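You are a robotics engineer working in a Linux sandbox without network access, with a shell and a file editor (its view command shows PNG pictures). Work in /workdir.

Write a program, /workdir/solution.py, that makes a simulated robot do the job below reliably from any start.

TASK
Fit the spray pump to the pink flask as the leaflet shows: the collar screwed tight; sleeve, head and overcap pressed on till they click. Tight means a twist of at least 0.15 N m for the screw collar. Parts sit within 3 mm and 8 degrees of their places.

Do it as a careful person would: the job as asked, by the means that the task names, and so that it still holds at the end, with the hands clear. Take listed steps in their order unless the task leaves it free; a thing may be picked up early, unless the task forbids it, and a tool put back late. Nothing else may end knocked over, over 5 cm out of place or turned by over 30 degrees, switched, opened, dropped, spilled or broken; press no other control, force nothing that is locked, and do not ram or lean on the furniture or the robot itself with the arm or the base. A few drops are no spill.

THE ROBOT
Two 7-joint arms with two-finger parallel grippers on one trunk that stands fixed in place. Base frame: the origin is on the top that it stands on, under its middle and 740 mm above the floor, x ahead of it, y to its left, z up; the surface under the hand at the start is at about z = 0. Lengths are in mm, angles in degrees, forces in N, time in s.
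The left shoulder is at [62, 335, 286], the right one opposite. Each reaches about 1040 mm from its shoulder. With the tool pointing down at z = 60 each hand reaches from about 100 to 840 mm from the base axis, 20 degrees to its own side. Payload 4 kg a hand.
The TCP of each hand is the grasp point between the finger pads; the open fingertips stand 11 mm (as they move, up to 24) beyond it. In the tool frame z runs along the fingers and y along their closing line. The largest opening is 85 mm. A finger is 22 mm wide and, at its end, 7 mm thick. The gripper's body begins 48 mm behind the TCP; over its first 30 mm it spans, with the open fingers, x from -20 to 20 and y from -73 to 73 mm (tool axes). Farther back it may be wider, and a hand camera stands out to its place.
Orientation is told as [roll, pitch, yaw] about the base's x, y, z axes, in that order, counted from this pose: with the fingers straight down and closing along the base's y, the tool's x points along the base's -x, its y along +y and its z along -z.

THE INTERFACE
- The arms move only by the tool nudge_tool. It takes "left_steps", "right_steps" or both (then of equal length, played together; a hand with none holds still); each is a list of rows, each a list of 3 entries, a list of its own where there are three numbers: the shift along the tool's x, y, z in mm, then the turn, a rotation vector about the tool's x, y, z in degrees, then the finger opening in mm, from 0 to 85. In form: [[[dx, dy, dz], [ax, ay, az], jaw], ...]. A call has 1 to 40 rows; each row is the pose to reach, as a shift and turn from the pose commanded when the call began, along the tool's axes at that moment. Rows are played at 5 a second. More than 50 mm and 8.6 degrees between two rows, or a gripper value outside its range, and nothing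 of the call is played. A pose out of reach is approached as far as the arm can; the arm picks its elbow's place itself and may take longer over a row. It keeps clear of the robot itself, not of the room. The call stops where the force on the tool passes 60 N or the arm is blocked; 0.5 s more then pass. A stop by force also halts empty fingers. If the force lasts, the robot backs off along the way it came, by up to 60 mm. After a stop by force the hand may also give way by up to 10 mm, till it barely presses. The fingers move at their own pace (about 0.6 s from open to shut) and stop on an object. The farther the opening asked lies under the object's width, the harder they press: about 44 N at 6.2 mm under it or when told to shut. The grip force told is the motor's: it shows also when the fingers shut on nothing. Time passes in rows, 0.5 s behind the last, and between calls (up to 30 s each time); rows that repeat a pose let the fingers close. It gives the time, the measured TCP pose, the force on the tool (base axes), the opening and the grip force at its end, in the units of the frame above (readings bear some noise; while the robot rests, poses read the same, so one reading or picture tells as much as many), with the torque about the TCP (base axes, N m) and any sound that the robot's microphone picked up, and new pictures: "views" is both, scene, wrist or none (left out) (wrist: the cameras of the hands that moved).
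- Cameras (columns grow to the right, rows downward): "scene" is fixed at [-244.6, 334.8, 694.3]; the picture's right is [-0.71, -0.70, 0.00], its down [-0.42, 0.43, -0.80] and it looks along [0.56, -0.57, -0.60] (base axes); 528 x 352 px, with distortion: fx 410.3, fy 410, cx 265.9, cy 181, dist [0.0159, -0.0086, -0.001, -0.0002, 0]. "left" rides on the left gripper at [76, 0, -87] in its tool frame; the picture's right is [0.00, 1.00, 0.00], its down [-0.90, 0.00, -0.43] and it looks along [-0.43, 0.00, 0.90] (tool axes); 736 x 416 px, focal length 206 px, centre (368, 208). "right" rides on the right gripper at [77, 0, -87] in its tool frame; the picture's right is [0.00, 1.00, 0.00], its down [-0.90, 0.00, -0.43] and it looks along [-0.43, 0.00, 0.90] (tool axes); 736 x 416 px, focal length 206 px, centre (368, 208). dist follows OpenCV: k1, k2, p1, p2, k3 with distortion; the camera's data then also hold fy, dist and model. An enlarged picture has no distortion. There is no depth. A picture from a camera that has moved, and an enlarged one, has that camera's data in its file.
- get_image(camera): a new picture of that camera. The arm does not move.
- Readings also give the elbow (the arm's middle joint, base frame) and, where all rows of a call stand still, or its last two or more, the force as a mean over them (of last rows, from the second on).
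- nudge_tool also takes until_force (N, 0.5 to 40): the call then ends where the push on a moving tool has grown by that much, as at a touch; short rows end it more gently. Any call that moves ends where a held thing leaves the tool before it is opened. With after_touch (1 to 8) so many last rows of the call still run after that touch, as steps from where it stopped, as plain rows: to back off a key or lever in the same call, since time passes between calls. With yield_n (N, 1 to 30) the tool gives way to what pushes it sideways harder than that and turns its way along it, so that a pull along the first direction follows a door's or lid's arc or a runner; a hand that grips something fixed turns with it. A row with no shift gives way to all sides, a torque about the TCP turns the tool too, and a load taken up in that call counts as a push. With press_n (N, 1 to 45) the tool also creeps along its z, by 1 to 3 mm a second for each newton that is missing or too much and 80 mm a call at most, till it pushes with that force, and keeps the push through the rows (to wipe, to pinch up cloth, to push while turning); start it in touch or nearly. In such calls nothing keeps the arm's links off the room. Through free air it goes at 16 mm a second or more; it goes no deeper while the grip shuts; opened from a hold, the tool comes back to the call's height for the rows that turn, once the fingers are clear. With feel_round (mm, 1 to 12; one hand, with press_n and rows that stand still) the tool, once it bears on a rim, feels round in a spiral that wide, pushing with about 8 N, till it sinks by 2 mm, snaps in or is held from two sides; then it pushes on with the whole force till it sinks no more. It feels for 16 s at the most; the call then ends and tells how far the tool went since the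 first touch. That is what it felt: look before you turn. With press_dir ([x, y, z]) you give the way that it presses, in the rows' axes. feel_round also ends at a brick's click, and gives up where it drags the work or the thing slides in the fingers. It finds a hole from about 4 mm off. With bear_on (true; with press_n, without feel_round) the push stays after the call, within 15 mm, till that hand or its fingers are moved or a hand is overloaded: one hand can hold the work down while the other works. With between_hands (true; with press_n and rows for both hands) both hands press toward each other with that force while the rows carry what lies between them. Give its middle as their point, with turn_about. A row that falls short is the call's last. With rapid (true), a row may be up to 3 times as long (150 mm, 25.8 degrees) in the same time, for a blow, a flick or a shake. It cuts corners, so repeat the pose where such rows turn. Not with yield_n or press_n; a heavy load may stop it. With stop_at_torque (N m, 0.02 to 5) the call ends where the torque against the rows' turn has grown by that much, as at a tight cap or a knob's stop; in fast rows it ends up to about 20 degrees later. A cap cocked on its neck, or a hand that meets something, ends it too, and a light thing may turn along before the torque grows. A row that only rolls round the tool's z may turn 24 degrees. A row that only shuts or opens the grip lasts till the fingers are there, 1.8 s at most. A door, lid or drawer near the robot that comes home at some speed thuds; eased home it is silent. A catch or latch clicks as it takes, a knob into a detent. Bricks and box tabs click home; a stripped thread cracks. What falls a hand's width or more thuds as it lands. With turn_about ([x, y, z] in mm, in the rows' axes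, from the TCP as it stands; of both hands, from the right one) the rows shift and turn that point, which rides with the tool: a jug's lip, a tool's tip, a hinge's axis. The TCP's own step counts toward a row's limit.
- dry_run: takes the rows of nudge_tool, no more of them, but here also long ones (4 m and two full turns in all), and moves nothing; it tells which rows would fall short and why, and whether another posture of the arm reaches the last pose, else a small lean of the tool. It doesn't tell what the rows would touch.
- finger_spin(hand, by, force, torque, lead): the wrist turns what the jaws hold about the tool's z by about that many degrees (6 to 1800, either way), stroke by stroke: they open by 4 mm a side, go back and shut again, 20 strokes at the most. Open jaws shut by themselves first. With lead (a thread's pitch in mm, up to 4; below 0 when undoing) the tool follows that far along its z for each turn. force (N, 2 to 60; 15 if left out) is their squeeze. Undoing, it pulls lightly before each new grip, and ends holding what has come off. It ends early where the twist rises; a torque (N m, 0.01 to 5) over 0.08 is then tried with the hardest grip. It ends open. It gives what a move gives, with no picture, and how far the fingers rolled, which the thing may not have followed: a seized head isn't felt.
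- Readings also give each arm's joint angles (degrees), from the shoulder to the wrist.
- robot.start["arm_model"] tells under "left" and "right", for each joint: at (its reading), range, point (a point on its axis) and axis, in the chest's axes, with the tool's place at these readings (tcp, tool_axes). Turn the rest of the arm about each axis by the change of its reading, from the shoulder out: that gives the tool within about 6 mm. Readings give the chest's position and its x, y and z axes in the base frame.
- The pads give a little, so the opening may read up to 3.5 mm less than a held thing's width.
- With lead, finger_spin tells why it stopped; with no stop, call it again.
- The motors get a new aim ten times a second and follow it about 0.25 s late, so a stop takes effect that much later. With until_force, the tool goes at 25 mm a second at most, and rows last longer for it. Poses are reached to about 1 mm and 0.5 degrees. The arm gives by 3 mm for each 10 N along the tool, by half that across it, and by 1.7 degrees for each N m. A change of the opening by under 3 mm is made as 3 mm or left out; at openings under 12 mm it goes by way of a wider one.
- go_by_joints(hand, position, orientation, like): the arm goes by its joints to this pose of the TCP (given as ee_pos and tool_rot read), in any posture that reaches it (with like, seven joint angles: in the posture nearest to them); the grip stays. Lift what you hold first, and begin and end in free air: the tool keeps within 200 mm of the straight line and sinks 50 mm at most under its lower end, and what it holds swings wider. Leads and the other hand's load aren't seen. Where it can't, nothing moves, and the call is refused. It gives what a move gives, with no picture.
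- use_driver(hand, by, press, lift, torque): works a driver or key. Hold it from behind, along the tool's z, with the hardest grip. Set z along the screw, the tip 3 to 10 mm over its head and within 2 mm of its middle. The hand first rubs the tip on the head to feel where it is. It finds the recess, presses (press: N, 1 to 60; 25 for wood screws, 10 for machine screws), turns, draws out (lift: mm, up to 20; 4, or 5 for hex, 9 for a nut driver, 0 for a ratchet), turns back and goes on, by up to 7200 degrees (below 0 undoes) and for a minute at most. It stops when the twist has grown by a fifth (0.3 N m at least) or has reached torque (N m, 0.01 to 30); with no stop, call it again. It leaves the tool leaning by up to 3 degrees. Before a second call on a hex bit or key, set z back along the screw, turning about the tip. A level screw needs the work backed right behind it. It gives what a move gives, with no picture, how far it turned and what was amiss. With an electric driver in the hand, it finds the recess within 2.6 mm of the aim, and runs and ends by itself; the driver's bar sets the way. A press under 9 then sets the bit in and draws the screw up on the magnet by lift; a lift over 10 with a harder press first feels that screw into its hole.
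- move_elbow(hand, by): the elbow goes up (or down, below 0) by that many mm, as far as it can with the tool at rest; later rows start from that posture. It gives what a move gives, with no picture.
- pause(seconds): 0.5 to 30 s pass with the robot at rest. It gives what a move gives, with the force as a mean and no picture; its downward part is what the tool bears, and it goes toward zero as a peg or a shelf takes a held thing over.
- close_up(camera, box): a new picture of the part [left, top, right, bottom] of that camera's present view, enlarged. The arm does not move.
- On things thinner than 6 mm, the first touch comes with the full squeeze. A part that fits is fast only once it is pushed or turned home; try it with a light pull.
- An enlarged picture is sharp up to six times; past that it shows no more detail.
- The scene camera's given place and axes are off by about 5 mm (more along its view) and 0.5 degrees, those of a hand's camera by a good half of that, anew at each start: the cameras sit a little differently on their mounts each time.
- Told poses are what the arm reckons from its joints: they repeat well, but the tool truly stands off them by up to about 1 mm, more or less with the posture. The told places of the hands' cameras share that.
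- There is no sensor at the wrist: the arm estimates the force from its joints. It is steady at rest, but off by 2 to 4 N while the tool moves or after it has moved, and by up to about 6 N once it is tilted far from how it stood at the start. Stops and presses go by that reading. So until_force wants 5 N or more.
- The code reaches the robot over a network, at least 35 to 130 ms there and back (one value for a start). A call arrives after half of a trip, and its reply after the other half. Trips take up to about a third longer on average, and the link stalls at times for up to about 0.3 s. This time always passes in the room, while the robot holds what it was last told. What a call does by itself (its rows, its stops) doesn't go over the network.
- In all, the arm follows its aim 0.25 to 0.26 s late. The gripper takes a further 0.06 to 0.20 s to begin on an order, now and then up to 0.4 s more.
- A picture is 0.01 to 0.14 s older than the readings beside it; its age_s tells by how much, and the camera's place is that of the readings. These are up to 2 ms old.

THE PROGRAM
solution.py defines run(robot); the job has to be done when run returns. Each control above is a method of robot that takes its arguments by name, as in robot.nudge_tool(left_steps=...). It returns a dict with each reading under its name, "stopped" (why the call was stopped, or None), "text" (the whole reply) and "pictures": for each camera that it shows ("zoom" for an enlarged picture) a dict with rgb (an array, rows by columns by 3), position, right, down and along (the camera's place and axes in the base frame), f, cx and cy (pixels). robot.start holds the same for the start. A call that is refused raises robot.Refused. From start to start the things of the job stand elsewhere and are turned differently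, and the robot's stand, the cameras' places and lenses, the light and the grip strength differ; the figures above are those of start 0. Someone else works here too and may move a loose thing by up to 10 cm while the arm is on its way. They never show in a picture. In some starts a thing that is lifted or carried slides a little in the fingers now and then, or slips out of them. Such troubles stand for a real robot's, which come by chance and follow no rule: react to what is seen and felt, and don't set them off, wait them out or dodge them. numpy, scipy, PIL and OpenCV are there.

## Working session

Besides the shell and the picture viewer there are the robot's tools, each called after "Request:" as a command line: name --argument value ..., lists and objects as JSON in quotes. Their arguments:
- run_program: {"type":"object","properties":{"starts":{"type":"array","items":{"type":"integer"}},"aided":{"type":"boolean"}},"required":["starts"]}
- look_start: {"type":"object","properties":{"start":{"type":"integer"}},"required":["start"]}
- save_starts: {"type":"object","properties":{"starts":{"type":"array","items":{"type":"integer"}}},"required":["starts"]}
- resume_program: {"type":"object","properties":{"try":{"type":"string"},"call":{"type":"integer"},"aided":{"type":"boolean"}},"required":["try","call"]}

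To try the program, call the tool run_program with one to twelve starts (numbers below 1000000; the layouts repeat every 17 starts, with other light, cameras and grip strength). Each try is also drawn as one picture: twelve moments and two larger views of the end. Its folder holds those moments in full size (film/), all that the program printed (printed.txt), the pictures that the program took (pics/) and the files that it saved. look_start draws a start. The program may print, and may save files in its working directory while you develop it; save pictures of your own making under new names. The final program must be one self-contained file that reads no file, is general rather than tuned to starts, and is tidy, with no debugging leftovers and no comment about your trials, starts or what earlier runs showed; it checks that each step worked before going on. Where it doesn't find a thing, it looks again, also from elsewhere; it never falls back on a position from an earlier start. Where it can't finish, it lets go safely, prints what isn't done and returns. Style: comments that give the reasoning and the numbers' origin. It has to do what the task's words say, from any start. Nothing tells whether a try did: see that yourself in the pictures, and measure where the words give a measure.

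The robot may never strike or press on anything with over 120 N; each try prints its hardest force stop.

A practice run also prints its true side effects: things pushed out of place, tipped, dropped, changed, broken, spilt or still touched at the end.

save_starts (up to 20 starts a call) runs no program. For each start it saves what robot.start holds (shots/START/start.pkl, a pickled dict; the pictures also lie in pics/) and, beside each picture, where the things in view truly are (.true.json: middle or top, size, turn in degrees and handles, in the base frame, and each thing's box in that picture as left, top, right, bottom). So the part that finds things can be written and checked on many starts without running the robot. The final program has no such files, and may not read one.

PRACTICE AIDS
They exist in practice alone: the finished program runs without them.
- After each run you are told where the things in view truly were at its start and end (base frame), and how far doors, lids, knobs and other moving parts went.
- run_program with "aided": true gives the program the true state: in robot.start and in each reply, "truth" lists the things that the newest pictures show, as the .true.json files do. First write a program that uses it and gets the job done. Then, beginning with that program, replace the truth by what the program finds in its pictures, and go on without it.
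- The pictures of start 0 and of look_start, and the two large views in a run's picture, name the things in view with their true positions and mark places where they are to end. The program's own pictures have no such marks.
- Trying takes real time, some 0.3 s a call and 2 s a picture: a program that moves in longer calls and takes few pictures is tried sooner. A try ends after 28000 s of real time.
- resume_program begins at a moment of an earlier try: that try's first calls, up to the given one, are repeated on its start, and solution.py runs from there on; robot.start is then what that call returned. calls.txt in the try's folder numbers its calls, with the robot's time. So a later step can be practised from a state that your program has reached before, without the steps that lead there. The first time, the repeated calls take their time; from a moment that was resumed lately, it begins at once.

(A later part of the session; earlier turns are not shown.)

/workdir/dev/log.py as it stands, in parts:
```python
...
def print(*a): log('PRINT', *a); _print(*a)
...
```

```bash
cd /workdir; cat src/70_job.py
```

```text
# ---------------------------------------------------------------------------
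# The job
# ---------------------------------------------------------------------------

# What each part has to be centred on.
MATES = {SEAL: NECK, BODY: SEAL, SPRING: BODY, PISTON: BODY, COLLAR: PISTON,
         SLEEVE: COLLAR, HEAD: PISTON, OVERCAP: SLEEVE}
# The opening at which the fingertips bear on a part's top, and pass what stands out of it.
PRESSING = {SEAL: 12, BODY: 8, PISTON: 0, SLEEVE: 18.5, HEAD: 0, OVERCAP: 10}
CLICKING = (SLEEVE, HEAD, OVERCAP)
# These rub from the first millimetre on; so hard (N) they are pushed while still held.
RUBBING = {SEAL: 22, PISTON: 22, HEAD: 32}
# By how many degrees these may go in aslant, as their play allows. For a hand that
# has picked one up lying, and so has to stand level, that lifts the wrist over the holders.
SLANTS = {SPRING: 8, PISTON: 4, HEAD: 4}
# Well over the 0.15 N m that count as tight; the thread's pitch in mm.
TORQUE, PITCH = 0.25, 2.5


class Fitter(Handler):
    def __init__(self, robot):
        super().__init__(robot)
        # Whether the fingertips have felt the present part sit fast.
        self.felt = False

    def seated(self):
        return self.felt or any(arm.clicked for arm in self.arms)

    def begin_listening(self):
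        self.felt = self.arms[0].clicked = self.arms[1].clicked = False

    def stack(self, last=None):
        """The pieces on the neck that may show from outside."""
        keys = sorted((key for key in self.fitted() if key is not SPRING), key=lambda key: key is last)
        return [self.things[key][0] for key in keys]

    def upright(self, part, height):
        return Piece(part.shape, self.rim + height * UP)

    def goals(self, part):
        upright = self.upright(part, part.let_go)
        slanted = [(Piece(part.shape, upright.foot, heading(bearing, 90 - SLANTS[part])), spin)
                   for bearing in range(0, 360, 10) for spin in (0, 180) if part in SLANTS]
        return [(upright, spin) for spin in range(0, 360, 10)] + slanted

    def align(self, arm, part, axis):
        """Both cameras look at the held part over its mate. Gives the pose in which
        it is let go, with its axis along the given one."""
        piece, stack, observer = arm.held.moved(*arm.pose), self.stack(MATES[part]), self.other(arm)
        if part is SPRING:
            piece.shape = WIRE
        own, mate = piece.rings(8), stack[-1].rings(8)
        points = np.concatenate([own, mate])
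        points = points[points[:, 2] > stack[-1].most[2] - 10]
        views = self.looks(observer, 2, points, 8, elevations=(30, 45, 60), without=self.fitted())
        self.rest(observer)
        views.insert(0, self.view(arm, points, 8, self.fitted()))
        # The flask has a millimetre of play in its stand, which is in the offset.
        piece, (share, under), offset = fit_in_hand(views, piece, arm.pose.axes, stack)
        # The piston's stem is too thin, and leans too freely, to be missed by this.
        if under < CHANCE and MATES[part] is not PISTON:
            raise Trouble(f"what the {part.name} goes onto is not in its place")
        if share < (0.22 if part is SPRING else 0.3):
            raise Trouble(f"the {part.name} does not sit in the fingers as it should")
        arm.held = piece.seen_from(*arm.pose)
        axes = swing(piece.axis, axis) @ arm.pose.axes
        # If it goes in aslant, it is centred halfway along its first 7 mm.
        return Pose(self.rim + offset + (part.let_go + 3.5) * UP - axes @ arm.held.at(3.5), axes)

    def slipped(self, arm):
        """Whether the held part has shifted in the hand's own picture, where the pads
        let it go only up or down."""
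        piece = arm.held.moved(*arm.pose)
        view = self.view(arm, piece.rings(8), 8)
        shifts = grid(0.3, 6, 0, step=0.15) @ view.axes.T
        total, far = scores([view], piece, shifts, piece.shape.detail), np.linalg.norm(shifts, axis=1) > 1
        # The fingers' own edges can add up to 6 to a wrong place's score.
        return total[far].max() > total[~far].max() + 7

    def sink(self, arm, pose):
        """Comes straight down to a pose; False if something is in the way."""
        arm.settle(pose.raised_to(arm.pose.origin[2]))
        if not arm.feel(pose, 8):
            return False
        arm.settle(pose)
        return True

    def insert(self, arm, part, pose, axis):
        """Lowers the held part to the pose, or as far as the fingers allow; False if it doesn't go in."""
        hands, depth = Hands(arm.opening, self.opening), part.entry - part.let_go
        if part is BODY:
            # From a tube's length away the aim may be a millimetre off. That does for the
            # tube; the barrel has 0.3 mm of play, and is aimed anew once it is near.
            if not self.sink(arm, pose.shifted((depth + 8) * UP)):
                return False
            pose, rough = self.align(arm, part, axis), pose
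            if max(pose.gap_to(rough)) > 5:
                return False
        centred = pose.shifted(self.upright(part, part.let_go).foot - arm.held.moved(*pose).foot)
        # The flat seal stays upright as soon as it is in at all; the others need some depth for that.
        for short in np.arange(0, depth - (0.4 if part is SEAL else 2.4), 0.25):
            if hands.room(centred.shifted(short * UP), self.solids()) > 0.5:
                break
        else:
            raise Trouble(f"the {part.name} sits too deep in the fingers")
        end = pose.shifted(short * UP)
        if not self.sink(arm, pose.shifted((depth + 1.5) * UP)):
            return False
        self.check_hold(arm, part)
        if self.slipped(arm):
            return False
        self.begin_listening()
        if part in RUBBING:
            # From here on it sticks: to lift it for another try would lift the flask.
            arm.push(end, lambda force: force > RUBBING[part] or self.seated())
            return True
        arm.feel(end, 12)
        self.check_hold(arm, part)
        # Once it is well in, it finds the rest of the way better out of the fingers.
        return arm.pose.origin[2] - pose.origin[2] < max(min(depth - 2, short + 2.5), depth - min(depth / 2, 6))

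    def put_on(self, arm, part):
        # It hovers high enough not to touch if it has slid down in the fingers.
        rise = max(piece.most[2] for piece in self.stack()) + 15 - RIM - part.let_go
        axis = None
        for _ in range(7):
            if axis is None:
                axis = self.carry(arm, self.goals(part), rise).axes @ arm.held.axis
            self.check_hold(arm, part)
            before = arm.held
            pose = self.align(arm, part, axis)
            hover = pose.shifted(rise * UP)
            distance, turned = arm.pose.gap_to(hover)
            if np.linalg.norm(arm.held.foot - before.foot) > 3:
                # It has slid. The hand only rises till a second look has borne that out.
                arm.follow(line(arm.pose, arm.pose.raised_to(hover.origin[2]).shifted(4 * UP), 4))
            elif distance > 25 or turned > 12:
                # It has shifted so far in the fingers that another posture may suit better.
                axis = None
            elif distance < 4 and turned < 3 and self.insert(arm, part, pose, axis):
                self.things[part] = [arm.held.moved(*arm.pose)]
                self.let_go(arm)
                return
            else:
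                arm.follow(line(arm.pose, hover, 4))
        raise Trouble(f"the {part.name} does not go on")

    def free_arm(self):
        """The arm that is out already, or else the nearer one."""
        return next((arm for arm in self.arms if arm.pose.gap_to(arm.home)[0] > 10), None) or self.nearer(self.rim)

    def inspect(self, part):
        """The part as it stands on the neck, or None if it doesn't."""
        points = self.upright(part, part.seat + 3).rings(8)
        views = self.looks(self.free_arm(), 2, points[points[:, 2] > RIM - 15], 12, elevations=(40, 55, 30),
                           without=[part] + self.fitted())
        views = [view.behind(self.stack()) for view in views]
        # How much of it shows depends on its height, so the fit starts from several.
        pieces = [settled(views, self.upright(part, height), (2, 2))
                  for height in np.arange(part.seat, part.entry, 3)]
        if max(support(views, piece)[0] for piece in pieces) < 0.5:
            perched = self.upright(part, part.entry - 2)
            pieces += [settled(views, nudged(perched, np.append(0 * UP, tip * heading(bearing)[:2])), (6, 6))
                       for tip in (11, 22) for bearing in range(0, 360, 45)]
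        piece = max(pieces, key=lambda piece: support(views, piece)[1])
        # A part that sticks askew is pressed straight; a loose one is taken off again.
        if (support(views, piece)[0] < 0.35 or colour_share(part, views, piece) < 0.25
                or piece.tilt > (30 if part in RUBBING else 10)):
            return None
        self.things[part] = [piece]
        return piece

    def reach_down(self, part, piece, opening, height, aside=0, twist=0):
        """Brings a hand straight down till its fingertips are at a height of a piece on
        the neck, with room for its wrist to twist by so much. Gives the arm."""
        held, options = Piece(part.shape, [0, aside, fingertip(opening) + height], -UP), []
        goals = [(Piece(part.shape, piece.centre - part.shape.middle * UP), spin) for spin in range(0, 360, 20)]
        rise = part.shape.high - height + 30
        for arm in self.arms:
            for cost, pose in self.placings(arm, held, opening, goals, [part] + self.fitted(), rise):
                halfway = arm.posture(Pose(pose.origin, turn(UP, twist / 2) @ pose.axes))
                options.append((cost + abs(halfway[2]) / 40 + (arm is not self.free_arm()), arm, pose))
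        for _, arm, pose in sorted(options, key=lambda option: option[0])[:12]:
            self.rest(self.other(arm))
            if self.travel(arm, pose.shifted(rise * UP), then=[pose]):
                break
        else:
            raise Trouble(f"no hand gets over the {part.name}")
        # Open fingers leave the camera a view of it.
        arm.set_jaw(max(opening, 2 * part.shape.radius + 10))
        pose = pose.shifted((self.sharpen(arm, part, piece).centre - piece.centre) * [1, 1, 0])
        arm.set_jaw(opening)
        self.opening = opening
        above = pose.shifted((max(part.shape.high - height, 0) + 3) * UP)
        arm.follow(line(arm.pose, above, 10))
        arm.settle(above)
        if not arm.feel(pose, 8):
            raise Trouble(f"the fingers met something over the {part.name}")
        arm.settle(pose)
        return arm

    def press(self, part, piece):
        """Pushes a part home with the fingertips, and no harder than that takes."""
        # The piston's thin stem goes under one finger, not into the crack between both.
        over = piece.most[2] - piece.centre[2] + part.shape.middle + 3
        arm = self.reach_down(part, piece, PRESSING[part], over, aside=3.5 * (part is PISTON))
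        home = RIM + part.seat + part.shape.high + fingertip(PRESSING[part])

        def enough(force):
            return force > 10 and (self.seated() if part in CLICKING else arm.pose.origin[2] < home + 0.5)

        # The head first works the pump through its stroke of 4 mm.
        force = arm.push(arm.pose.shifted((home - 5 - arm.pose.origin[2]) * UP), enough)
        # What has borne the most that a push fit may take needs no click to tell.
        self.felt |= force > (FIRM - 3 if part in CLICKING else 10)
        arm.back_off(STAND_BACK)

    def screw(self, piece):
        """Screws the collar down; True once it is tight."""
        width = 2 * COLLAR.shape.radius
        arm = self.reach_down(COLLAR, piece, width + 10, 6)
        self.grip(arm, COLLAR, width)
        # One turn more than its height asks for lets it find the thread's start.
        degrees = 360 * (max(piece.foot[2] - RIM - COLLAR.seat, 0) / PITCH + 1)
        reply = arm.read(self.robot.finger_spin(hand=arm.side, by=degrees, force=20, torque=TORQUE, lead=PITCH))
        arm.jaw = arm.opening
        self.let_go(arm)
        return "torque asked for" in reply["text"]

    def label_side(self):
        """The bearing of the flask's label: the broad side that shows more white.
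        Pink would not tell, since at a slant the glass mirrors the table."""
        white = {}
        for sign in (1, -1):
            points = self.on_table(grid(12, 0, 12, step=4) + [0, 19 * sign, 67])
            side = self.places[FLASK][2] + 90 * sign
            view = self.look(self.free_arm(), points, 20, elevations=(45, 30), side=side)
            # Three quarters of the label are white, so a side that can't be seen counts half of that.
            white[side] = sampled(view, coloured(view, "white"), points)[0].mean() if view else 0.37
        return max(white, key=white.get)

    def nozzle(self, piece, front):
        """The nozzle's bearing, from a look that has it near the head's middle."""
        sides = [front + by for by in (0, 120, -120, 180, 60, -60)]
        while sides:
            side = sides.pop(0)
            view = self.look(self.free_arm(), piece.rings(8), 8, 160, (30, 45), without=[HEAD], side=side)
            dark, bearing = nozzle_in(view, piece) if view else (0, 0)
            if dark > 0.25:
                if abs(wrap(bearing - azimuth(view.eye - piece.foot))) < 45 or abs(wrap(bearing - side)) < 20:
                    return bearing
                sides.insert(0, bearing)
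        raise Trouble("the head's nozzle does not show")

    def aim(self, piece):
        """Turns the head on its stem till the nozzle faces the label's side, as on the
        leaflet. Gives the head as it then stands."""
        front, width = self.label_side(), 2 * HEAD.shape.radius
        for _ in range(4):
            twist = wrap(front - self.nozzle(piece, front))
            if abs(twist) < 2.5:
                return piece
            arm = self.reach_down(HEAD, piece, width + 10, 4, twist=twist)
            self.grip(arm, HEAD, width)
            arm.follow([Pose(arm.pose.origin, turn(UP, by) @ arm.pose.axes)
                        for by in np.linspace(0, twist, int(abs(twist) / 6) + 2)])
            self.let_go(arm)
            piece = self.inspect(HEAD)
            if piece is None:
                return None
        raise Trouble("the head does not turn")

    def spring_is_in(self):
        """Seen from straight above, the pump body's black floor fills its bore,
        unless the spring's ring takes up half of that."""
        body = self.things[BODY][0]
        view, = self.looks(self.free_arm(), 1, body.at(body.shape.high) + grid(4, 4, 0, step=4), 10,
                           distance=170, elevations=(90,), without=self.fitted())
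        top = search([view], body, grid(3, 3, 0, step=0.15))[0].at(body.shape.high)
        bore = grid(2.8, 2.8, 0, step=0.2)
        inside, flange = (sampled(view, view.rgb.mean(2), top + points)[0]
                          for points in (bore[np.linalg.norm(bore, axis=1) < 2.8], grid(6, 6, 0, step=6)))
        return (inside < 0.3 * np.median(flange)).mean() < 0.78

    def is_home(self, part, piece):
        """Inside the 3 mm and 8 degrees allowed. The cameras may be a millimetre or two degrees
        off, which needs no margin where the part has been heard or felt to go home."""
        return (piece is not None and (part not in CLICKING or self.seated()) and piece.tilt < 6 + 2 * self.seated()
                and abs(piece.centre[2] - self.upright(part, part.seat).centre[2]) < 1.8 + self.seated())

    def fasten(self, part):
        """Brings a part home that has been put on. True if it is, None if it isn't on at all."""
        if part is SPRING:
            return self.spring_is_in() or None
        piece = self.inspect(part)
        if piece is None:
            return None
        if part is COLLAR:
            return self.screw(piece) and self.is_home(part, self.inspect(part))
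        # The seal is pressed in any case, since half a millimetre doesn't show on it.
        if part is SEAL or not self.is_home(part, piece):
            self.press(part, piece)
            piece = self.inspect(part)
        if part is HEAD and self.is_home(part, piece):
            piece = self.aim(piece)
        return self.is_home(part, piece)

    def recover(self, trouble):
        print(f"Trying again, as {trouble}.")
        self.withdraw()

    def prepare(self):
        for _ in range(3):
            try:
                return self.explore()
            except (Trouble, self.robot.Refused) as trouble:
                self.recover(trouble)
        raise Missing("the work place can't be made out")

    def lost_over_neck(self):
        """Whether a part may have fallen onto the neck. A hand goes on by up to 60 mm before it stops."""
        return any(arm.held and not arm.gripping() and np.linalg.norm((arm.pose.origin - self.rim)[:2]) < 100
                   for arm in self.arms)

    def install(self, part):
        on, self.failed = False, []
        for _ in range(12):
            try:
                if not on:
                    self.put_on(self.fetch(part, self.goals(part)), part)
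                    on = True
                home = self.fasten(part)
                if home:
                    self.things[part] = [self.upright(part, part.seat)]
                    self.loose.remove(part)
                    return
                if home is None:
                    on, self.spots[part] = False, [self.upright(part, part.entry).centre]
            except (Trouble, self.robot.Refused) as trouble:
                if self.part is part and self.lost_over_neck():
                    on = True
                    self.begin_listening()
                self.recover(trouble)
        raise Trouble(f"the {part.name} does not go home")


def run(robot):
    fitter = Fitter(robot)
    try:
        fitter.prepare()
        for part in PARTS:
            fitter.install(part)
    except (Trouble, Missing, robot.Refused) as trouble:
        print(f"Stopped, as {trouble}. Not fitted: {', '.join(part.name for part in fitter.loose)}.")
    fitter.withdraw()
```

```bash
cd /workdir; cat src/40_arm.py; sed -n 1,153p src/35_finding.py
```

```text
# ---------------------------------------------------------------------------
# The arms
# ---------------------------------------------------------------------------

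# The tool's axes with the fingers straight down, at zero roll, pitch and yaw.
DOWN = np.diag([-1.0, 1.0, -1.0])
# From the arm model: shoulder to elbow, elbow to wrist, wrist to TCP.
UPPER_ARM, FOREARM, HAND = 421.0, 314.0, 310.0
# The arm gives by 3 mm for each 10 N along the tool.
STIFFNESS = 10 / 3
# A push fit takes 45 N at most, and the robot stops at 60.
FIRM = 50.0


class Pose(namedtuple("Pose", "origin axes")):
    """Where a tool is; the columns of axes are its x, y and z."""

    def shifted(self, by):
        return Pose(self.origin + by, self.axes)

    def raised_to(self, z):
        return self.shifted(UP * max(z - self.origin[2], 0))

    def place(self, points):
        return self.origin + points @ self.axes.T

    def step_to(self, other):
        """The shift and the rotation vector to another pose, in this one's axes."""
        spin = Rotation.from_matrix(self.axes.T @ other.axes).as_rotvec(degrees=True)
        return self.axes.T @ (other.origin - self.origin), spin

    def gap_to(self, other):
        return [float(np.linalg.norm(v)) for v in self.step_to(other)]

    @property
    def wrist(self):
        return self.origin - HAND * self.axes[:, 2]

    @property
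    def tilt(self):
        return angle(self.axes[:, 2], -UP)


def fingertip(opening):
    """How far the fingertips stand beyond the TCP (measured on the table top)."""
    return float(np.interp(opening, [0, 12, 25, 40, 60, 85], [24, 24.5, 24.1, 22.8, 19.1, 11]))


def hand_boxes(opening):
    """The gripper in the tool frame, from its data and from pictures of it."""
    tip, y = fingertip(opening), opening / 2
    # The palm, the body, the block on its back, the camera, the module over that, and the wrist.
    boxes = [Box((-13, -43, -101), (13, 43, -50)), Box((-38, -38, -250), (38, 38, -101)),
             Box((-55, -17, -122), (-30, 17, -83)), Box((38, -14, -128), (101, 14, -83)),
             Box((36, -47, -168), (81, 47, -140)), Box((-48, -48, -HAND - 45), (48, 48, -250))]
    # Each finger's inner and outer links, its backing and its pad.
    for side in (1, -1):
        boxes += [Box((-20, side * min(y + 2, 8), -85), (20, side * (y + 15), tip - 58)),
                  Box((-15, side * (y + 2), tip - 58), (15, side * (y + 24), tip - 36)),
                  Box((-14, side * (y + 24), tip - 58), (14, side * (y + 31), tip - 42)),
                  Box((-13, side * 30, -85), (13, side * (63 + y / 4), tip - 58)),
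                  Box((-7.5, side * (y + 7), tip - 36), (7.5, side * (y + 15), tip - 4)),
                  Box((-11, side * y, tip - 38), (11, side * (y + 7), tip))]
    return boxes


def hand_points(opening):
    """Points on the gripper's surface, closer together toward the fingertips,
    whose corners are rounded by 4 mm."""
    tip = fingertip(opening)
    points = np.concatenate([box.surface(2.3 + (tip - box.centre[2]) / 9) for box in hand_boxes(opening)])
    corner = np.column_stack([np.abs(points[:, 0]) - 7, points[:, 2] - tip + 4])
    at = (corner > 0).all(1)
    rounded = 4 * unit(corner[at])
    points[at, 0] = np.sign(points[at, 0]) * (7 + rounded[:, 0])
    points[at, 2] = tip - 4 + rounded[:, 1]
    return points


def limb(a, b, radius):
    length = np.linalg.norm(b - a)
    return Box((-radius, -radius, 0), (radius, radius, length), a, frame_about(unit(b - a)))


def clearance(points, solids):
    """The least distance from the points to any of the solids, up to 60 mm."""
    least, low, high = 60.0, points.min(0), points.max(0)
    for solid in solids:
        near = points[((points > solid.least - least) & (points < solid.most + least)).all(1)] \
            if ((low < solid.most + least) & (high > solid.least - least)).all() else ()
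        if len(near):
            least = min(least, solid.distance(near).min())
    return least


def line(a, b, step):
    """Poses along the straight way from one pose to another."""
    shift, spin = a.step_to(b)
    count = max(1, int(np.ceil(max(np.linalg.norm(shift) / step, np.linalg.norm(spin) / 6))))
    return [Pose(a.place(k * shift), a.axes @ Rotation.from_rotvec(k * spin, degrees=True).as_matrix())
            for k in np.arange(1, count + 1) / count]


class Arm:
    def __init__(self, robot, side):
        self.robot, self.side = robot, side
        self.outward = 1 if side == "left" else -1
        self.shoulder = np.array([60.0, 330.0 * self.outward, 286.0])
        self.clicked = False
        self.read(robot.start)
        self.jaw = min(self.opening, 85.0)
        # What it holds, as a piece in the tool frame.
        self.held = None
        camera = View.of(robot.start["pictures"][side])
        self.mount = camera.but(eye=self.pose.axes.T @ (camera.eye - self.pose.origin),
                                axes=self.pose.axes.T @ camera.axes)
        self.camera_error, self.table = np.zeros(6), table_tint(camera.rgb)
        # High on its own side, out of the other arm's way, the wrist in mid-range.
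        self.home = Pose(self.shoulder * [1, 1, 0] + [400, 20 * self.outward, 400], turn(UP, 180) @ DOWN)

    def read(self, reply):
        def value(name):
            return np.array(reply[f"{self.side}_{name}"], float)

        spin = Rotation.from_euler("xyz", value("tool_rot"), degrees=True).as_matrix()
        self.pose = Pose(value("ee_pos"), spin @ DOWN)
        self.opening, self.force = float(value("gripper_width")), value("force")
        self.elbow, self.joints = value("elbow"), value("joint angles")
        self.clicked |= any(sound in str(reply.get("heard")) for sound in ("snap", "click"))
        return reply

    def solids(self):
        return ([box.moved(*self.pose) for box in hand_boxes(self.opening)]
                + [limb(self.shoulder, self.elbow, 55), limb(self.elbow, self.pose.wrist, 50)])

    def posture(self, pose):
        """The elbow's place, the wrist's bend and its roll at a pose if the elbow
        stays up, or None if that is beyond the joints' ranges."""
        span = pose.wrist - self.shoulder
        length = np.linalg.norm(span)
        if not 255 < length < UPPER_ARM + FOREARM - 8 or np.hypot(*span[:2]) < 150:
            return None
        span /= length
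        along = (UPPER_ARM ** 2 - FOREARM ** 2 + length ** 2) / (2 * length)
        elbow = self.shoulder + along * span + np.sqrt(UPPER_ARM ** 2 - along ** 2) * unit(UP - span * span[2])
        x, y, z = unit(pose.wrist - elbow) @ pose.axes
        bend, roll = np.degrees([np.arccos(z), np.arctan2(-y, x)])
        # A straight wrist has to whirl round for the smallest turn of the tool.
        return (elbow, bend, roll) if 18 < bend < 113 else None

    def strain(self, pose):
        """0 for an easy pose, more toward the joints' limits, infinite beyond."""
        posture = self.posture(pose)
        if posture is None or abs(posture[2]) > 160:
            return np.inf
        elbow, bend, roll = posture
        span = pose.wrist - self.shoulder
        # Once the upper arm stands upright, the elbow may swing out to either side.
        ahead = (elbow - self.shoulder) @ unit(span * [1, 1, 0])
        return (abs(roll) / 300 + max(abs(roll) - 120, 0) / 15 + max(28 - bend, bend - 101, 0) / 10
                + max(np.linalg.norm(span) - 690, 0) / 25 + max(60 - ahead, 0) / 40)

    def outline(self, pose, hand):
        """Points on the hand and the forearm at a pose; hand has the former in the tool frame."""
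        forearm = limb(self.posture(pose)[0], pose.wrist, 45)
        return np.concatenate([pose.place(hand), forearm.surface(60)])

    def arc(self, a, b):
        """Poses from a to b that swing round the shoulder, as the first joint does,
        and roll the wrist the way that keeps off its stop. None if out of range."""
        ends = [self.posture(pose) for pose in (a, b)]
        if None in ends:
            return None
        spans = [(pose.wrist - self.shoulder) * [1, 1, 0] for pose in (a, b)]
        bearing, radii = azimuth(spans[0]), np.linalg.norm(spans, axis=1)
        sweep = wrap(azimuth(spans[1]) - bearing)
        first, last = turn(UP, -bearing) @ a.axes, turn(UP, -bearing - sweep) @ b.axes
        lean = Rotation.from_matrix(swing(first[:, 2], last[:, 2]))
        least_roll = azimuth(((lean.as_matrix() @ first).T @ last)[:, 0])

        def pose_at(k, roll):
            axes = (turn(UP, bearing + k * sweep) @ Rotation.from_rotvec(k * lean.as_rotvec()).as_matrix()
                    @ first @ turn(UP, k * roll))
            origin = (self.shoulder + heading(bearing + k * sweep) * np.interp(k, [0, 1], radii)
                      + HAND * axes[:, 2])
            return Pose(np.append(origin[:2], a.origin[2] + k * (b.origin[2] - a.origin[2])), axes)

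        for roll in (least_roll, least_roll - 360 * np.sign(least_roll)):
            poses = [pose_at(k, roll) for k in np.linspace(0, 1, 13)]
            postures = [self.posture(pose) for pose in poses]
            if None not in postures and np.abs(np.diff([p[2] for p in postures])).max() < 90:
                # Rows may be 50 mm and 8.6 degrees apart.
                steps = np.max([p.gap_to(q) for p, q in zip(poses, poses[1:])], axis=0) / [45, 8]
                count = max(int(np.ceil(12 * steps.max())), 1)
                return [pose_at(k / count, roll) for k in range(1, count + 1)]
        return None

    def over(self, pose, height):
        """A pose raised to a height, and drawn toward the shoulder if it would be out of reach."""
        pose = pose.raised_to(height)
        span = pose.wrist - self.shoulder
        reach = np.sqrt(max((UPPER_ARM + FOREARM - 20) ** 2 - span[2] ** 2, 0))
        return pose.shifted(-unit(span * [1, 1, 0]) * max(np.hypot(*span[:2]) - reach, 0))

    def route(self, goal, solids):
        """The lowest way up, over and down to a pose that keeps clear of the solids."""
        hand = hand_points(self.jaw)[::5]
        # The arm cuts corners by some millimetres, and a load may slide down by 12.
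        tip, berth = (self.held.rings(), 27) if self.held else (hand[hand[:, 2] > fingertip(self.jaw) - 5], 15)
        hand = np.concatenate([hand, tip])
        lower, upper = sorted((self.pose.origin[2], goal.origin[2]))
        for height in [*np.arange(lower, upper - 20, 70), *(upper + np.array([0, 40, 90, 160, 250]))]:
            a, b = self.over(self.pose, height), self.over(goal, height)
            across = self.arc(a, b)
            if across is None:
                continue
            # Something as small as the pump's head could be passed through between two rows.
            swept = [pose.place(tip) for ends in zip([a] + across, across) for pose in line(*ends, 12)]
            if clearance(np.concatenate(swept), solids) < berth:
                continue
            up, down = line(self.pose, a, 35), line(b, goal, 35)
            checks = [(pose, 15) for pose in across] + [(pose, 0) for pose in up[1:] + down]
            if all(self.posture(pose) and clearance(self.outline(pose, hand), solids) > margin
                   for pose, margin in checks):
                return up + across + down
        return None

    def rows(self, base, poses):
        return [[v.tolist() for v in base.step_to(pose)] + [float(self.jaw)] for pose in poses]

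    def can_follow(self, poses, then=()):
        """Asks the robot itself, which knows where its elbow will go."""
        poses = poses[::-(len(poses) // 36 + 1)][::-1] + list(then)
        reply = self.robot.dry_run(**{f"{self.side}_steps": self.rows(self.pose, poses)})
        return "fall short" not in reply["text"]

    def play(self, poses, rest=2, **options):
        """Runs through the poses, and rests some rows for the arm to catch up."""
        poses, base = poses + poses[-1:] * rest, self.pose
        for first in range(0, len(poses), 40):
            batch = poses[first:first + 40]
            reply = self.read(self.robot.nudge_tool(
                **{f"{self.side}_steps": self.rows(base, batch)}, **options))
            if reply["stopped"]:
                break
            base = batch[-1]
        return reply

    def follow(self, poses):
        reply = self.play(poses)
        distance, turned = self.pose.gap_to(poses[-1])
        if reply["stopped"] or distance > 12 or turned > 4:
            why = (reply["stopped"] or "out of reach").split(";")[0].split(": ")[-1]
            raise Trouble(f"the {self.side} hand did not get where it should ({why})")

    def settle(self, goal):
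        """Takes out what a move has left over, which may be a millimetre."""
        for _ in range(3):
            distance, turned = self.pose.gap_to(goal)
            if distance < 0.35 and turned < 0.25:
                break
            self.follow(line(self.pose, goal, 15))

    def feel(self, goal, force):
        """Goes straight to a pose at 7 mm/s; False if it meets so much force on the way.

        At that pace the stop's lag of 0.25 s adds 6 N. Each leg starts from the
        measured pose, so that the hand does not wander off the line.
        """
        poses, free = line(self.pose, goal, 1.4), self.force
        for first in range(0, len(poses), 8):
            reply = self.play(poses[first:first + 8], rest=1, until_force=force)
            if reply["stopped"] or np.linalg.norm(self.force - free) > force:
                return False
        return True

    def push(self, goal, enough):
        """Presses down toward a pose, 8 N more at a time, till it is there or till
        enough(force) says so. Then it eases off, so that the arm won't spring.
        Gives the force that it got to."""
        free, borne = self.force, 0.0
        for _ in range(40):
            way = goal.origin - self.pose.origin
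            if way[2] > -0.4 or borne > FIRM or enough(borne):
                break
            # The joints move in jumps of about a millimetre, so it steers by halves.
            step = [*way[:2] / 2, -min(8 / STIFFNESS, 0.6 - way[2], (FIRM + 1.5 - borne) / STIFFNESS)]
            if self.play([Pose(self.pose.origin + step, goal.axes)], rest=1)["stopped"]:
                break
            borne = (self.force - free)[2]
        if borne > 4:
            self.play([self.pose.shifted(borne / STIFFNESS * UP)], rest=1)
        return borne

    def gripping(self):
        """Whether something keeps the fingers from the opening that they were told."""
        return self.opening > self.jaw + 1.2

    def set_jaw(self, opening):
        if min(opening, 85.0) != self.jaw:
            self.jaw = min(opening, 85.0)
            self.play([self.pose])

    def back_off(self, distance):
        """Draws the hand back along its fingers, slowly at first."""
        near, far = (self.pose.shifted(-d * self.pose.axes[:, 2]) for d in (distance / 3, distance))
        self.play(line(self.pose, near, 6) + line(near, far, 15))

    def camera(self, pose=None):
        pose = pose or self.pose
        return self.mount.but(eye=pose.place(self.mount.eye), axes=pose.axes @ self.mount.axes)

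    def picture(self, points=None, margin=0):
        """A picture, enlarged so that it holds the points with a margin (mm) round them."""
        camera = self.camera()
        whole = np.array(camera.rgb.shape[1::-1])
        low, high = np.zeros(2), whole
        if points is not None:
            pixels = camera.project((points[:, None] + margin * np.vstack([np.eye(3), -np.eye(3)])).reshape(-1, 3))
            low, high = pixels.min(0), pixels.max(0)
        # Past six times an enlargement shows no more.
        size = np.ceil(whole * np.clip(((high - low) / whole).max(), 1 / 6, 1))
        corner = np.clip(np.rint((low + high - size) / 2), 0, whole - size)
        box = [int(v) for v in (*corner, *(corner + size))]
        view = View.of(self.robot.close_up(camera=self.side, box=box)["pictures"]["zoom"])
        tint = table_tint(view.rgb)
        self.table = view.table = self.table if tint is None else tint
        return view.corrected(self.camera_error)


# ---------------------------------------------------------------------------
# Telling things by colour and shape
# ---------------------------------------------------------------------------

# Ranges of log(red / green), log(blue / green) and log(brightness), each less
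# that of the teal table. That takes out the light and the camera's colour cast.
COLOURS = {
    "table": ((-0.3, 0.16), (-0.12, 0.12), (-3, 3)),
    "wood": ((0.47, 0.8), (-0.5, -0.2), (-3, 3)),
    "pink": ((0.58, 1.2), (0.02, 0.4), (-3, 3)),
    "crimson": ((0.75, 3), (0.08, 2), (-3, 3)),
    "red": ((0.85, 2), (-0.4, -0.04), (-3, 3)),
    "gold": ((-0.2, 1.1), (-3, -0.52), (-3, 3)),
    "blue": ((-0.5, 0.3), (0.2, 1), (-3, 3)),
    "white": ((0.2, 0.5), (-0.15, 0.13), (0.1, 3)),
    "black": ((0.2, 0.5), (-0.1, 0.13), (-3, 0.1)),
    "grey": ((0.16, 0.5), (-0.12, 0.13), (-3, 3)),
}
# The colourless ones, ranked by how easily they are mistaken.
PALE = {"black": 1, "white": 2, "grey": 3}


def tints(rgb):
    logs = np.log(cv2.GaussianBlur(rgb.astype(np.float32), (0, 0), 0.8) + 6)
    return np.dstack([logs[..., 0] - logs[..., 1], logs[..., 2] - logs[..., 1], logs.max(2)])


def table_tint(rgb):
    """The table's tint in a picture, or None if it shows too little of it."""
    tint = tints(rgb)
    teal = (tint[..., 0] < -0.18) & (np.abs(tint[..., 1]) < 0.2)
    return np.median(tint[teal], axis=0) if teal.mean() > 0.1 else None


def coloured(view, colour):
    if "tints" not in view.cache:
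        view.cache["tints"] = tints(view.rgb) - view.table
    low, high = np.array(COLOURS[colour]).T
    return ((view.cache["tints"] > low) & (view.cache["tints"] < high)).all(2)


def disc(view, point, millimetres):
    size = 2 * max(int(round(millimetres * view.scale(point) / 2)), 1) + 1
    return cv2.getStructuringElement(cv2.MORPH_ELLIPSE, (size, size))


def sampled(view, image, points):
    """An image's values where the points fall, and which of them fall on it."""
    pixels = view.project(points)
    inside = view.holds(pixels) & ((points - view.eye) @ view.axes[:, 2] > 1)
    values = np.zeros(len(points))
    values[inside] = map_coordinates(image.astype(np.float32, copy=False), pixels[inside].T[::-1], order=1)
    return values, inside


def evidence(view, colour):
    """Per pixel: 1 for the colour, -1 for bare table, and a little against for the rest."""
    if colour not in view.cache:
        if colour == "print":
            # Walls and floor are as white as the leaflet, but have no pink drawings.
            paper, ink = coloured(view, "white"), coloured(view, "pink")
            drawn = ink & (cv2.blur(paper.astype(np.float32), (25, 25)) > 0.3)
            near = cv2.distanceTransform((~drawn).astype(np.uint8), cv2.DIST_L2, 3) < 0.25 * view.focal
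            mask = near & ~coloured(view, "table") & ~coloured(view, "wood")
        else:
            mask = coloured(view, colour)
        marks = np.where(mask, 1, np.where(coloured(view, "table"), -1, -0.2))
        view.cache[colour] = cv2.GaussianBlur(marks.astype(np.float32), (0, 0), 1.5)
    return view.cache[colour]


def agreement(views, colour, points):
    """For each point, the mean evidence for a colour in the views that have it in the picture."""
    values, seen = np.sum([sampled(view, evidence(view, colour), points) for view in views], axis=0)
    return values / (seen + 0.3)


def place_fixture(fixture, views, area, taken=(), facing=None):
    """Where a fixture stands within an area of points (x, y), as (x, y, yaw), and how
    well that agrees with the views. It can't stand inside solids that are taken, and
    its front, toward -y, may have to face a point."""
    def merit(places, spacing):
        c, s = np.cos(np.radians(places[:, 2:])), np.sin(np.radians(places[:, 2:]))
        total = []
        for box, colour in fixture.faces:
            x, y, z = box.surface(spacing).T
            points = np.stack([places[:, :1] + c * x - s * y, places[:, 1:2] + s * x + c * y, 0 * c + z], -1)
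            flat = points.reshape(-1, 3)
            value = agreement(views, colour, flat)
            for solid in taken:
                value[solid.distance(flat) < 0] = -1
            total.append(value.reshape(len(places), -1).mean(1))
        return np.mean(total, axis=0)

    box, colour = fixture.faces[0]
    middles = agreement(views, colour, np.column_stack([area, np.full(len(area), box.centre[2])]))
    seeds = area[np.argsort(-middles)[:max(int((middles > 0.3).sum()), 1)]]
    places = np.array([(*seed, yaw) for seed in seeds for yaw in range(0, 360, 10)], float)
    if facing is not None:
        bearing = np.degrees(np.arctan2(*(places[:, :2] - facing[:2]).T[::-1]))
        places = places[np.abs(wrap(places[:, 2] + 90 - bearing)) < 70]
    size = box.half.max()
    rough, fits = merit(places, size / 2), []
    for _ in range(4):
        start = places[np.argmax(rough)]
        fit = minimize(lambda place: -merit(place[None], size / 6)[0], start, method="Nelder-Mead",
                       options=dict(initial_simplex=start + np.vstack([np.zeros(3), np.diag([6, 6, 4])]),
                                    xatol=0.2, fatol=1e-3))
        fits.append((-fit.fun, tuple(fit.x)))
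        # The next start is a different answer, such as the same place turned end for end.
        rough[(np.linalg.norm(places[:, :2] - start[:2], axis=1) < size / 2)
              & (np.abs(wrap(places[:, 2] - start[2])) < 45)] = -9
    score, place = max(fits)
    return np.array(place), score


def refine_fixture(fixture, views, place, off=5.0):
    """The place of a fixture to about half a millimetre, by the edges of its wooden blocks.
    It may be off by so many mm to begin with."""
    def scene(x):
        boxes = fixture.stood(*(place + x))
        return [(view.behind(other for other in boxes if other is not box), box)
                for view in views for box, (_, colour) in zip(boxes, fixture.faces) if colour == "wood"]

    return place + refine(scene, [off, off, off / 2], reaches=np.geomspace(1.2 * off, 0.9, 6))


def calibrate(views, rim):
    """A camera's error on its mount and the rim's place, from its pictures of the neck;
    None if too few of them agree."""
    seen = []
    for view in views:
        neck, _ = search([view], Piece(NECK, rim), grid(12, 12, 0, step=0.3))
        if support([view], neck)[0] > 0.33:
            seen.append((view, view.project(neck.foot)))
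    # The mount is good to about 3 mm and 0.3 degrees, and each centre to 0.3 mm.
    spread = np.array([3, 3, 3, 0.3, 0.3, 0.3, 15, 15])

    def misses(x):
        return np.array([(view.corrected(x[:6]).project(rim + [*x[6:], 0]) - pixel) / view.scale(rim)
                         for view, pixel in seen])

    while len(seen) >= 4:
        x = least_squares(lambda x: np.append(misses(x) / 0.3, x / spread), np.zeros(8), method="lm").x
        worst = np.linalg.norm(misses(x), axis=1)
        if worst.max() < 1:
            x = refine(lambda x: [(view.corrected(x[:6]), Piece(NECK, rim + [*x[6:], 0])) for view, _ in seen],
                       spread, x)
            return x[:6], rim + [*x[6:], 0]
        del seen[np.argmax(worst)]
    return None
```

```bash
cd /workdir; ls runs/042_start1/ runs/042_start1/pics | head -120; sed -n 195,275p runs/042_start1/log.txt | cut -c1-200
```

```text
runs/042_start1/:
calls.txt
film
film.png
k
log.txt
pics
printed.txt
solution.py

runs/042_start1/pics:
000_left.json
000_left.png
000_right.json
000_right.png
000_scene.json
000_scene.png
007_zoom.json
007_zoom.png
010_zoom.json
010_zoom.png
014_zoom.json
014_zoom.png
017_zoom.json
017_zoom.png
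025_zoom.json
025_zoom.png
028_zoom.json
028_zoom.png
032_zoom.json
032_zoom.png
035_zoom.json
035_zoom.png
039_zoom.json
039_zoom.png
045_zoom.json
045_zoom.png
049_zoom.json
049_zoom.png
052_zoom.json
052_zoom.png
056_zoom.json
056_zoom.png
059_zoom.json
059_zoom.png
063_zoom.json
063_zoom.png
069_zoom.json
069_zoom.png
072_zoom.json
072_zoom.png
076_zoom.json
076_zoom.png
079_zoom.json
079_zoom.png
085_zoom.json
085_zoom.png
089_zoom.json
089_zoom.png
092_zoom.json
092_zoom.png
095_zoom.json
095_zoom.png
101_zoom.json
101_zoom.png
105_zoom.json
105_zoom.png
110_zoom.json
110_zoom.png
135_zoom.json
135_zoom.png
138_zoom.json
138_zoom.png
146_zoom.json
146_zoom.png
159_zoom.json
159_zoom.png
162_zoom.json
162_zoom.png
170_zoom.json
170_zoom.png
174_zoom.json
174_zoom.png
182_zoom.json
182_zoom.png
195_zoom.json
195_zoom.png
198_zoom.json
198_zoom.png
206_zoom.json
206_zoom.png
209_zoom.json
209_zoom.png
216_zoom.json
216_zoom.png
230_zoom.json
230_zoom.png
233_zoom.json
233_zoom.png
241_zoom.json
241_zoom.png
244_zoom.json
244_zoom.png
251_zoom.json
251_zoom.png
259_zoom.json
259_zoom.png
262_zoom.json
262_zoom.png
270_zoom.json
270_zoom.png
273_zoom.json
273_zoom.png
280_zoom.json
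280_zoom.png
292_zoom.json
292_zoom.png
295_zoom.json
295_zoom.png
302_zoom.json
```

```bash
cd /workdir; sed -n 186,300p runs/042_start1/log.txt | cut -c1-230; cat dev/log.py | head -80
```

```text
# ---- DEV ONLY -------------------------------------------------------------
import os, pickle, time, json, traceback
np.set_printoptions(precision=2, suppress=True, legacy='1.21')
TRUTH = {}; NOW = [0.0, 0]
TN = dict(zip(PARTS, ['neck seal','pump body','pump spring','pump piston','screw collar','collar sleeve','spray head','spray overcap']))
_print = print
def log(*a):
    with open('log.txt', 'a') as f: _print(f'{NOW[0]:5.0f} [{NOW[1]}]', *a, file=f)
def print(*a): log('PRINT', *a); _print(*a)
class Spy:
    STD = ('time', 'left_', 'right_', 'chest', 'head pan', 'left joints', 'right joints')
    def __init__(s, robot):
        s.r, s.start, s.Refused = robot, robot.start, robot.Refused
        s.note(robot.start)
    def note(s, r):
        for t in r.get('truth') or []:
            o = TRUTH.get(t['name'])
            if t['name'] in ('spray head', 'pump piston', 'square spray flask') and o and (o['yaw'], o['centre'], o['tilt']) != (t['yaw'], t['centre'], t['tilt']) and t['centre'][2] < 150: log('      YAW', t['name'], t['yaw'], t['centre'], t['tilt'])
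            TRUTH[t['name']] = t
        if 'time' in r: NOW[0] = float(r['time'])
    def __getattr__(s, name):
        def call(**kw):
            NOW[1] += 1
            try: r = getattr(s.r, name)(**kw)
            except s.Refused as e: log('   ! REFUSED', name, str(e)[:200]); raise
            s.note(r)
            x = ' | '.join(l for l in r['text'].split('\n') if l and not l.startswith(s.STD) and not l.startswith('stops so far'))
            if name not in ('close_up', 'get_image') and x and (name != 'dry_run' or 'short' in x): log('   !', name, x[:230])
            return r
        return call
def brief(x):
    if isinstance(x, (Part, Fixture)): return x.name
    if isinstance(x, Arm): return x.side
    if isinstance(x, Piece): return f'<{x.foot} ax{x.axis}>'
    if isinstance(x, Pose): return f'({x.origin} t{x.tilt:.1f} y{azimuth(x.axes[:,0]):.0f})'
    if isinstance(x, Grasp): return f'G({x.arm.side} held{brief(x.hold.held)} spin{x.spin} open{x.opening:.0f})'
    if isinstance(x, Answer): return f'A({x.score:.0f} {x.support:.2f} {brief(x.piece)})'
    if isinstance(x, View): return 'V'
    if isinstance(x, (float, np.floating)): return f'{x:.2f}'
    if isinstance(x, np.ndarray): return str(x) if x.size <= 6 else '..'
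    if isinstance(x, (list, tuple)): return '[' + ' '.join(brief(y) for y in x) + ']' if len(x) <= 3 else f'[{len(x)}]'
    if isinstance(x, dict): return '{}'
    return str(x)
def truth(a):
    for x in a:
        if isinstance(x, Piece): x = next((p for p in PARTS if p.shape is x.shape), None)
        if isinstance(x, Part) and TN[x] in TRUTH: t = TRUTH[TN[x]]; return f"  T{t['centre']} tilt{t['tilt']} z{t['foot_top_z']}" + (f" yaw{t.get('yaw')}" if x is HEAD else '')
    return ''
def _strip(x):
    if isinstance(x, View): return x.but(cache={})
    if isinstance(x, list): return [_strip(y) for y in x]
    return x.name if isinstance(x, Part) else x
class _P(pickle.Pickler):
    def reducer_override(s, o):
        if isinstance(o, (View, Box, Piece, Shape)): return dict, ({'_cls': type(o).__name__, **o.__dict__},)
        return NotImplemented
def keep(tag, a):
    os.makedirs('k', exist_ok=True); _P(open(f'k/{NOW[1]:04d}_{tag}.pkl', 'wb')).dump([_strip(x) for x in a])
def traced(f, name, method, save=False, extra=None, args=True):
    def g(*a, **k):
        b = a[1:] if method else a
        if save: keep(name + ''.join('_' + x.name.split()[-1] for x in b[:1] if isinstance(x, Part)), b)
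        t0 = time.process_time()
        try: r = f(*a, **k)
        except Exception as e: log(name, *map(brief, b), 'RAISED', repr(e)[:150] + truth(b)); raise
        try: log(name, *(map(brief, b) if args else ()), '->', brief(r), extra(*a) if extra else '', truth(b), f'cpu{time.process_time()-t0:.0f}' if time.process_time() - t0 > 3 else '')
        except Exception as e: log(name, 'LOGFAIL', repr(e))
        return r
    return g
def _forces(s, *a): return ' '.join(f'F{x.force}' for x in s.arms if x.pose.gap_to(x.home)[0] > 10)
for n, e in dict(unfold=None, calibrate=lambda s, a: f'{a.camera_error} rim{s.rim}', survey=lambda s, *a: ' '.join(f'{k.name}{v}' for k, v in s.places.items()) + '\n        ' + ' '.join(f'{k.name}{v[0].round() if v else None}' for k, v in s.spots.items()),
                 examine=None, sweep=None, sharpen=None, take=lambda s, p, g: f'w{g.arm.opening} {brief(g.arm.pose)}', carry=None, set_down=None, withdraw=None, rehome=None, align=lambda s, a, *r: f'now{brief(a.pose)} held{brief(a.held)}', slipped=None,
                 insert=lambda s, a, *r: f'at{a.pose.origin} F{a.force}', inspect=None, reach_down=None, press=None, screw=None, label_side=None, nozzle=None, install=None).items():
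    setattr(Fitter, n, traced(getattr(Fitter, n), n, True, extra=e))
for n, sv in dict(recognise=False, fit_in_hand=True, nozzle_in=True).items(): globals()[n] = traced(globals()[n], n, False, sv, args=False)
_cs = colour_share
def colour_share(part, views, piece):
    r = _cs(part, views, piece); keep('seen_' + part.name.split()[-1], [part, views, piece]); log(f'   colour {r:.2f} support {support([for_fitting(part, v, piece.centre) for v in views], piece)[0]:.2f}'); return r
```

```bash
cd /workdir; grep -nE "^ +(1[89][0-9]|2[0-9][0-9]) " runs/042_start1/log.txt | cut -c1-230; cat dev/L; cat runs/042_start1/calls.txt | sed -n 120,136p | cut -c1-200
```

```text
27:  187 [116] recognise -> [A(53 0.69 <[ 384.23 -178.61    4.08] ax[-1.   -0.01 -0.07]>) A(24 0.48 <[ 356.95 -178.75    2.17] ax[1.   0.   0.08]>)]    T[371.0, -179.0, 3.0] tilt94 z[-2.0, 8.0] 
28:  187 [116]    colour 0.77 support 0.69
29:  187 [116] examine piston [ 372.95 -178.85    3.81] -> <[ 384.23 -178.61    3.84] ax[-1.   -0.01 -0.07]>    T[371.0, -179.0, 3.0] tilt94 z[-2.0, 8.0] cpu3
30:  201 [122] sharpen left piston <[ 384.23 -178.61    3.8 ] ax[-1.   -0.01 -0.06]> -> <[ 383.5  -179.02    3.8 ] ax[-1.   -0.01 -0.06]>    T[371.0, -179.0, 3.0] tilt94 z[-2.0, 8.0] 
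31:  214 [131]    ! nudge_tool stopped in row 4 (left hand): the force on the tool changed by as much as was asked; the commanded pose now lies on the row's line, as far along as the tool got
32:  216 [133]       YAW pump piston -90.0 [371.0, -183.0, 3.0] 93
33:  217 [133] TRIAL 25 lift z 25.0 24.9 24.9 27.0 F 2.9 4.1 open 16.7 0.0 tilt 3.9
34:  217 [135]       YAW pump piston 101.0 [370.0, -173.0, 3.0] 93
35:  238 [147] recognise -> [A(63 0.77 <[ 384.29 -170.19    3.48] ax[-0.98 -0.18 -0.06]>) A(24 0.48 <[ 357.29 -175.3     2.14] ax[0.98 0.19 0.04]>)]    T[370.0, -173.0, 3.0] tilt93 z[-2.0, 8.0] 
36:  238 [147]    colour 0.78 support 0.77
37:  238 [147] examine piston [ 370. -173.    3.] -> <[ 384.29 -170.19    3.78] ax[-0.98 -0.18 -0.06]>    T[370.0, -173.0, 3.0] tilt93 z[-2.0, 8.0] cpu3
38:  246 [150] rehome right -> None   
39:  253 [154] sharpen left piston <[ 384.29 -170.19    3.8 ] ax[-0.98 -0.18 -0.06]> -> <[ 382.75 -170.14    3.8 ] ax[-0.98 -0.18 -0.06]>    T[370.0, -173.0, 3.0] tilt93 z[-2.0, 8.0] 
40:  266 [163]    ! nudge_tool stopped in row 4 (left hand): the force on the tool changed by as much as was asked; the commanded pose now lies on the row's line, as far along as the tool got
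41:  267 [165]       YAW pump piston 80.0 [371.0, -189.0, 3.0] 94
42:  269 [165] TRIAL 21.5 lift z 24.9 24.8 24.8 25.0 F 1.7 0.6 open 16.7 0.0 tilt 3.6
43:  269 [167]       YAW pump piston 51.0 [370.0, -205.0, 3.0] 94
44:  289 [179] recognise -> [A(56 0.72 <[ 383.3  -208.47    3.43] ax[-0.96  0.28 -0.06]>) A(23 0.47 <[ 357.38 -201.1     1.69] ax[ 0.96 -0.27  0.07]>)]    T[370.0, -205.0, 3.0] tilt94 z[-2.0, 7.0] 
45:  289 [179]    colour 0.77 support 0.72
46:  289 [179] examine piston [ 370. -205.    3.] -> <[ 383.3  -208.47    3.78] ax[-0.96  0.28 -0.06]>    T[370.0, -205.0, 3.0] tilt94 z[-2.0, 7.0] cpu3
#!/bin/bash
# L run from to  -> log lines between sim times, without dry_run/recognise noise
awk -v a=${2:-0} -v b=${3:-99999} '$1+0>=a && $1+0<=b && $2 ~ /^\[/' /workdir/runs/$1/log.txt | grep -v -E "${4:-dry_run|recognise|colour|sharpen|fit_in_hand|rehome}" | sed -E 's/ +/ /g; s/\[ /[/g; s/([0-9])\. /\1 /g; s/\.0([],])/\1/g' | cut -c1-${W:-190}
120 196.4 s dry_run
121 201.2 s nudge_tool
122 201.3 s close_up
123 203.2 s nudge_tool
124 204.5 s nudge_tool
125 205.7 s nudge_tool
126 206.9 s nudge_tool
127 209.1 s nudge_tool
128 210.3 s nudge_tool
129 211.5 s nudge_tool
130 212.7 s nudge_tool
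131 214.2 s nudge_tool
132 215.6 s nudge_tool
133 217.0 s nudge_tool
134 217.2 s close_up
135 218.8 s nudge_tool
136 220.9 s nudge_tool
```

```bash
cd /workdir; python3 -c "
from PIL import Image
import glob
fs=['runs/042_start1/pics/%s_zoom.png'%n for n in ('170','174','182','206','209','216')]
W=Image.new('RGB',(1500,1260))
for i,f in enumerate(fs):
    im=Image.open(f); print(im.size); W.paste(im.resize((750,420)),((i%2)*750,(i//2)*420))
W.save('pics/m.png')
"
```

```text
(736, 416)
(736, 416)
(736, 416)
(736, 416)
(736, 416)
(736, 416)
```

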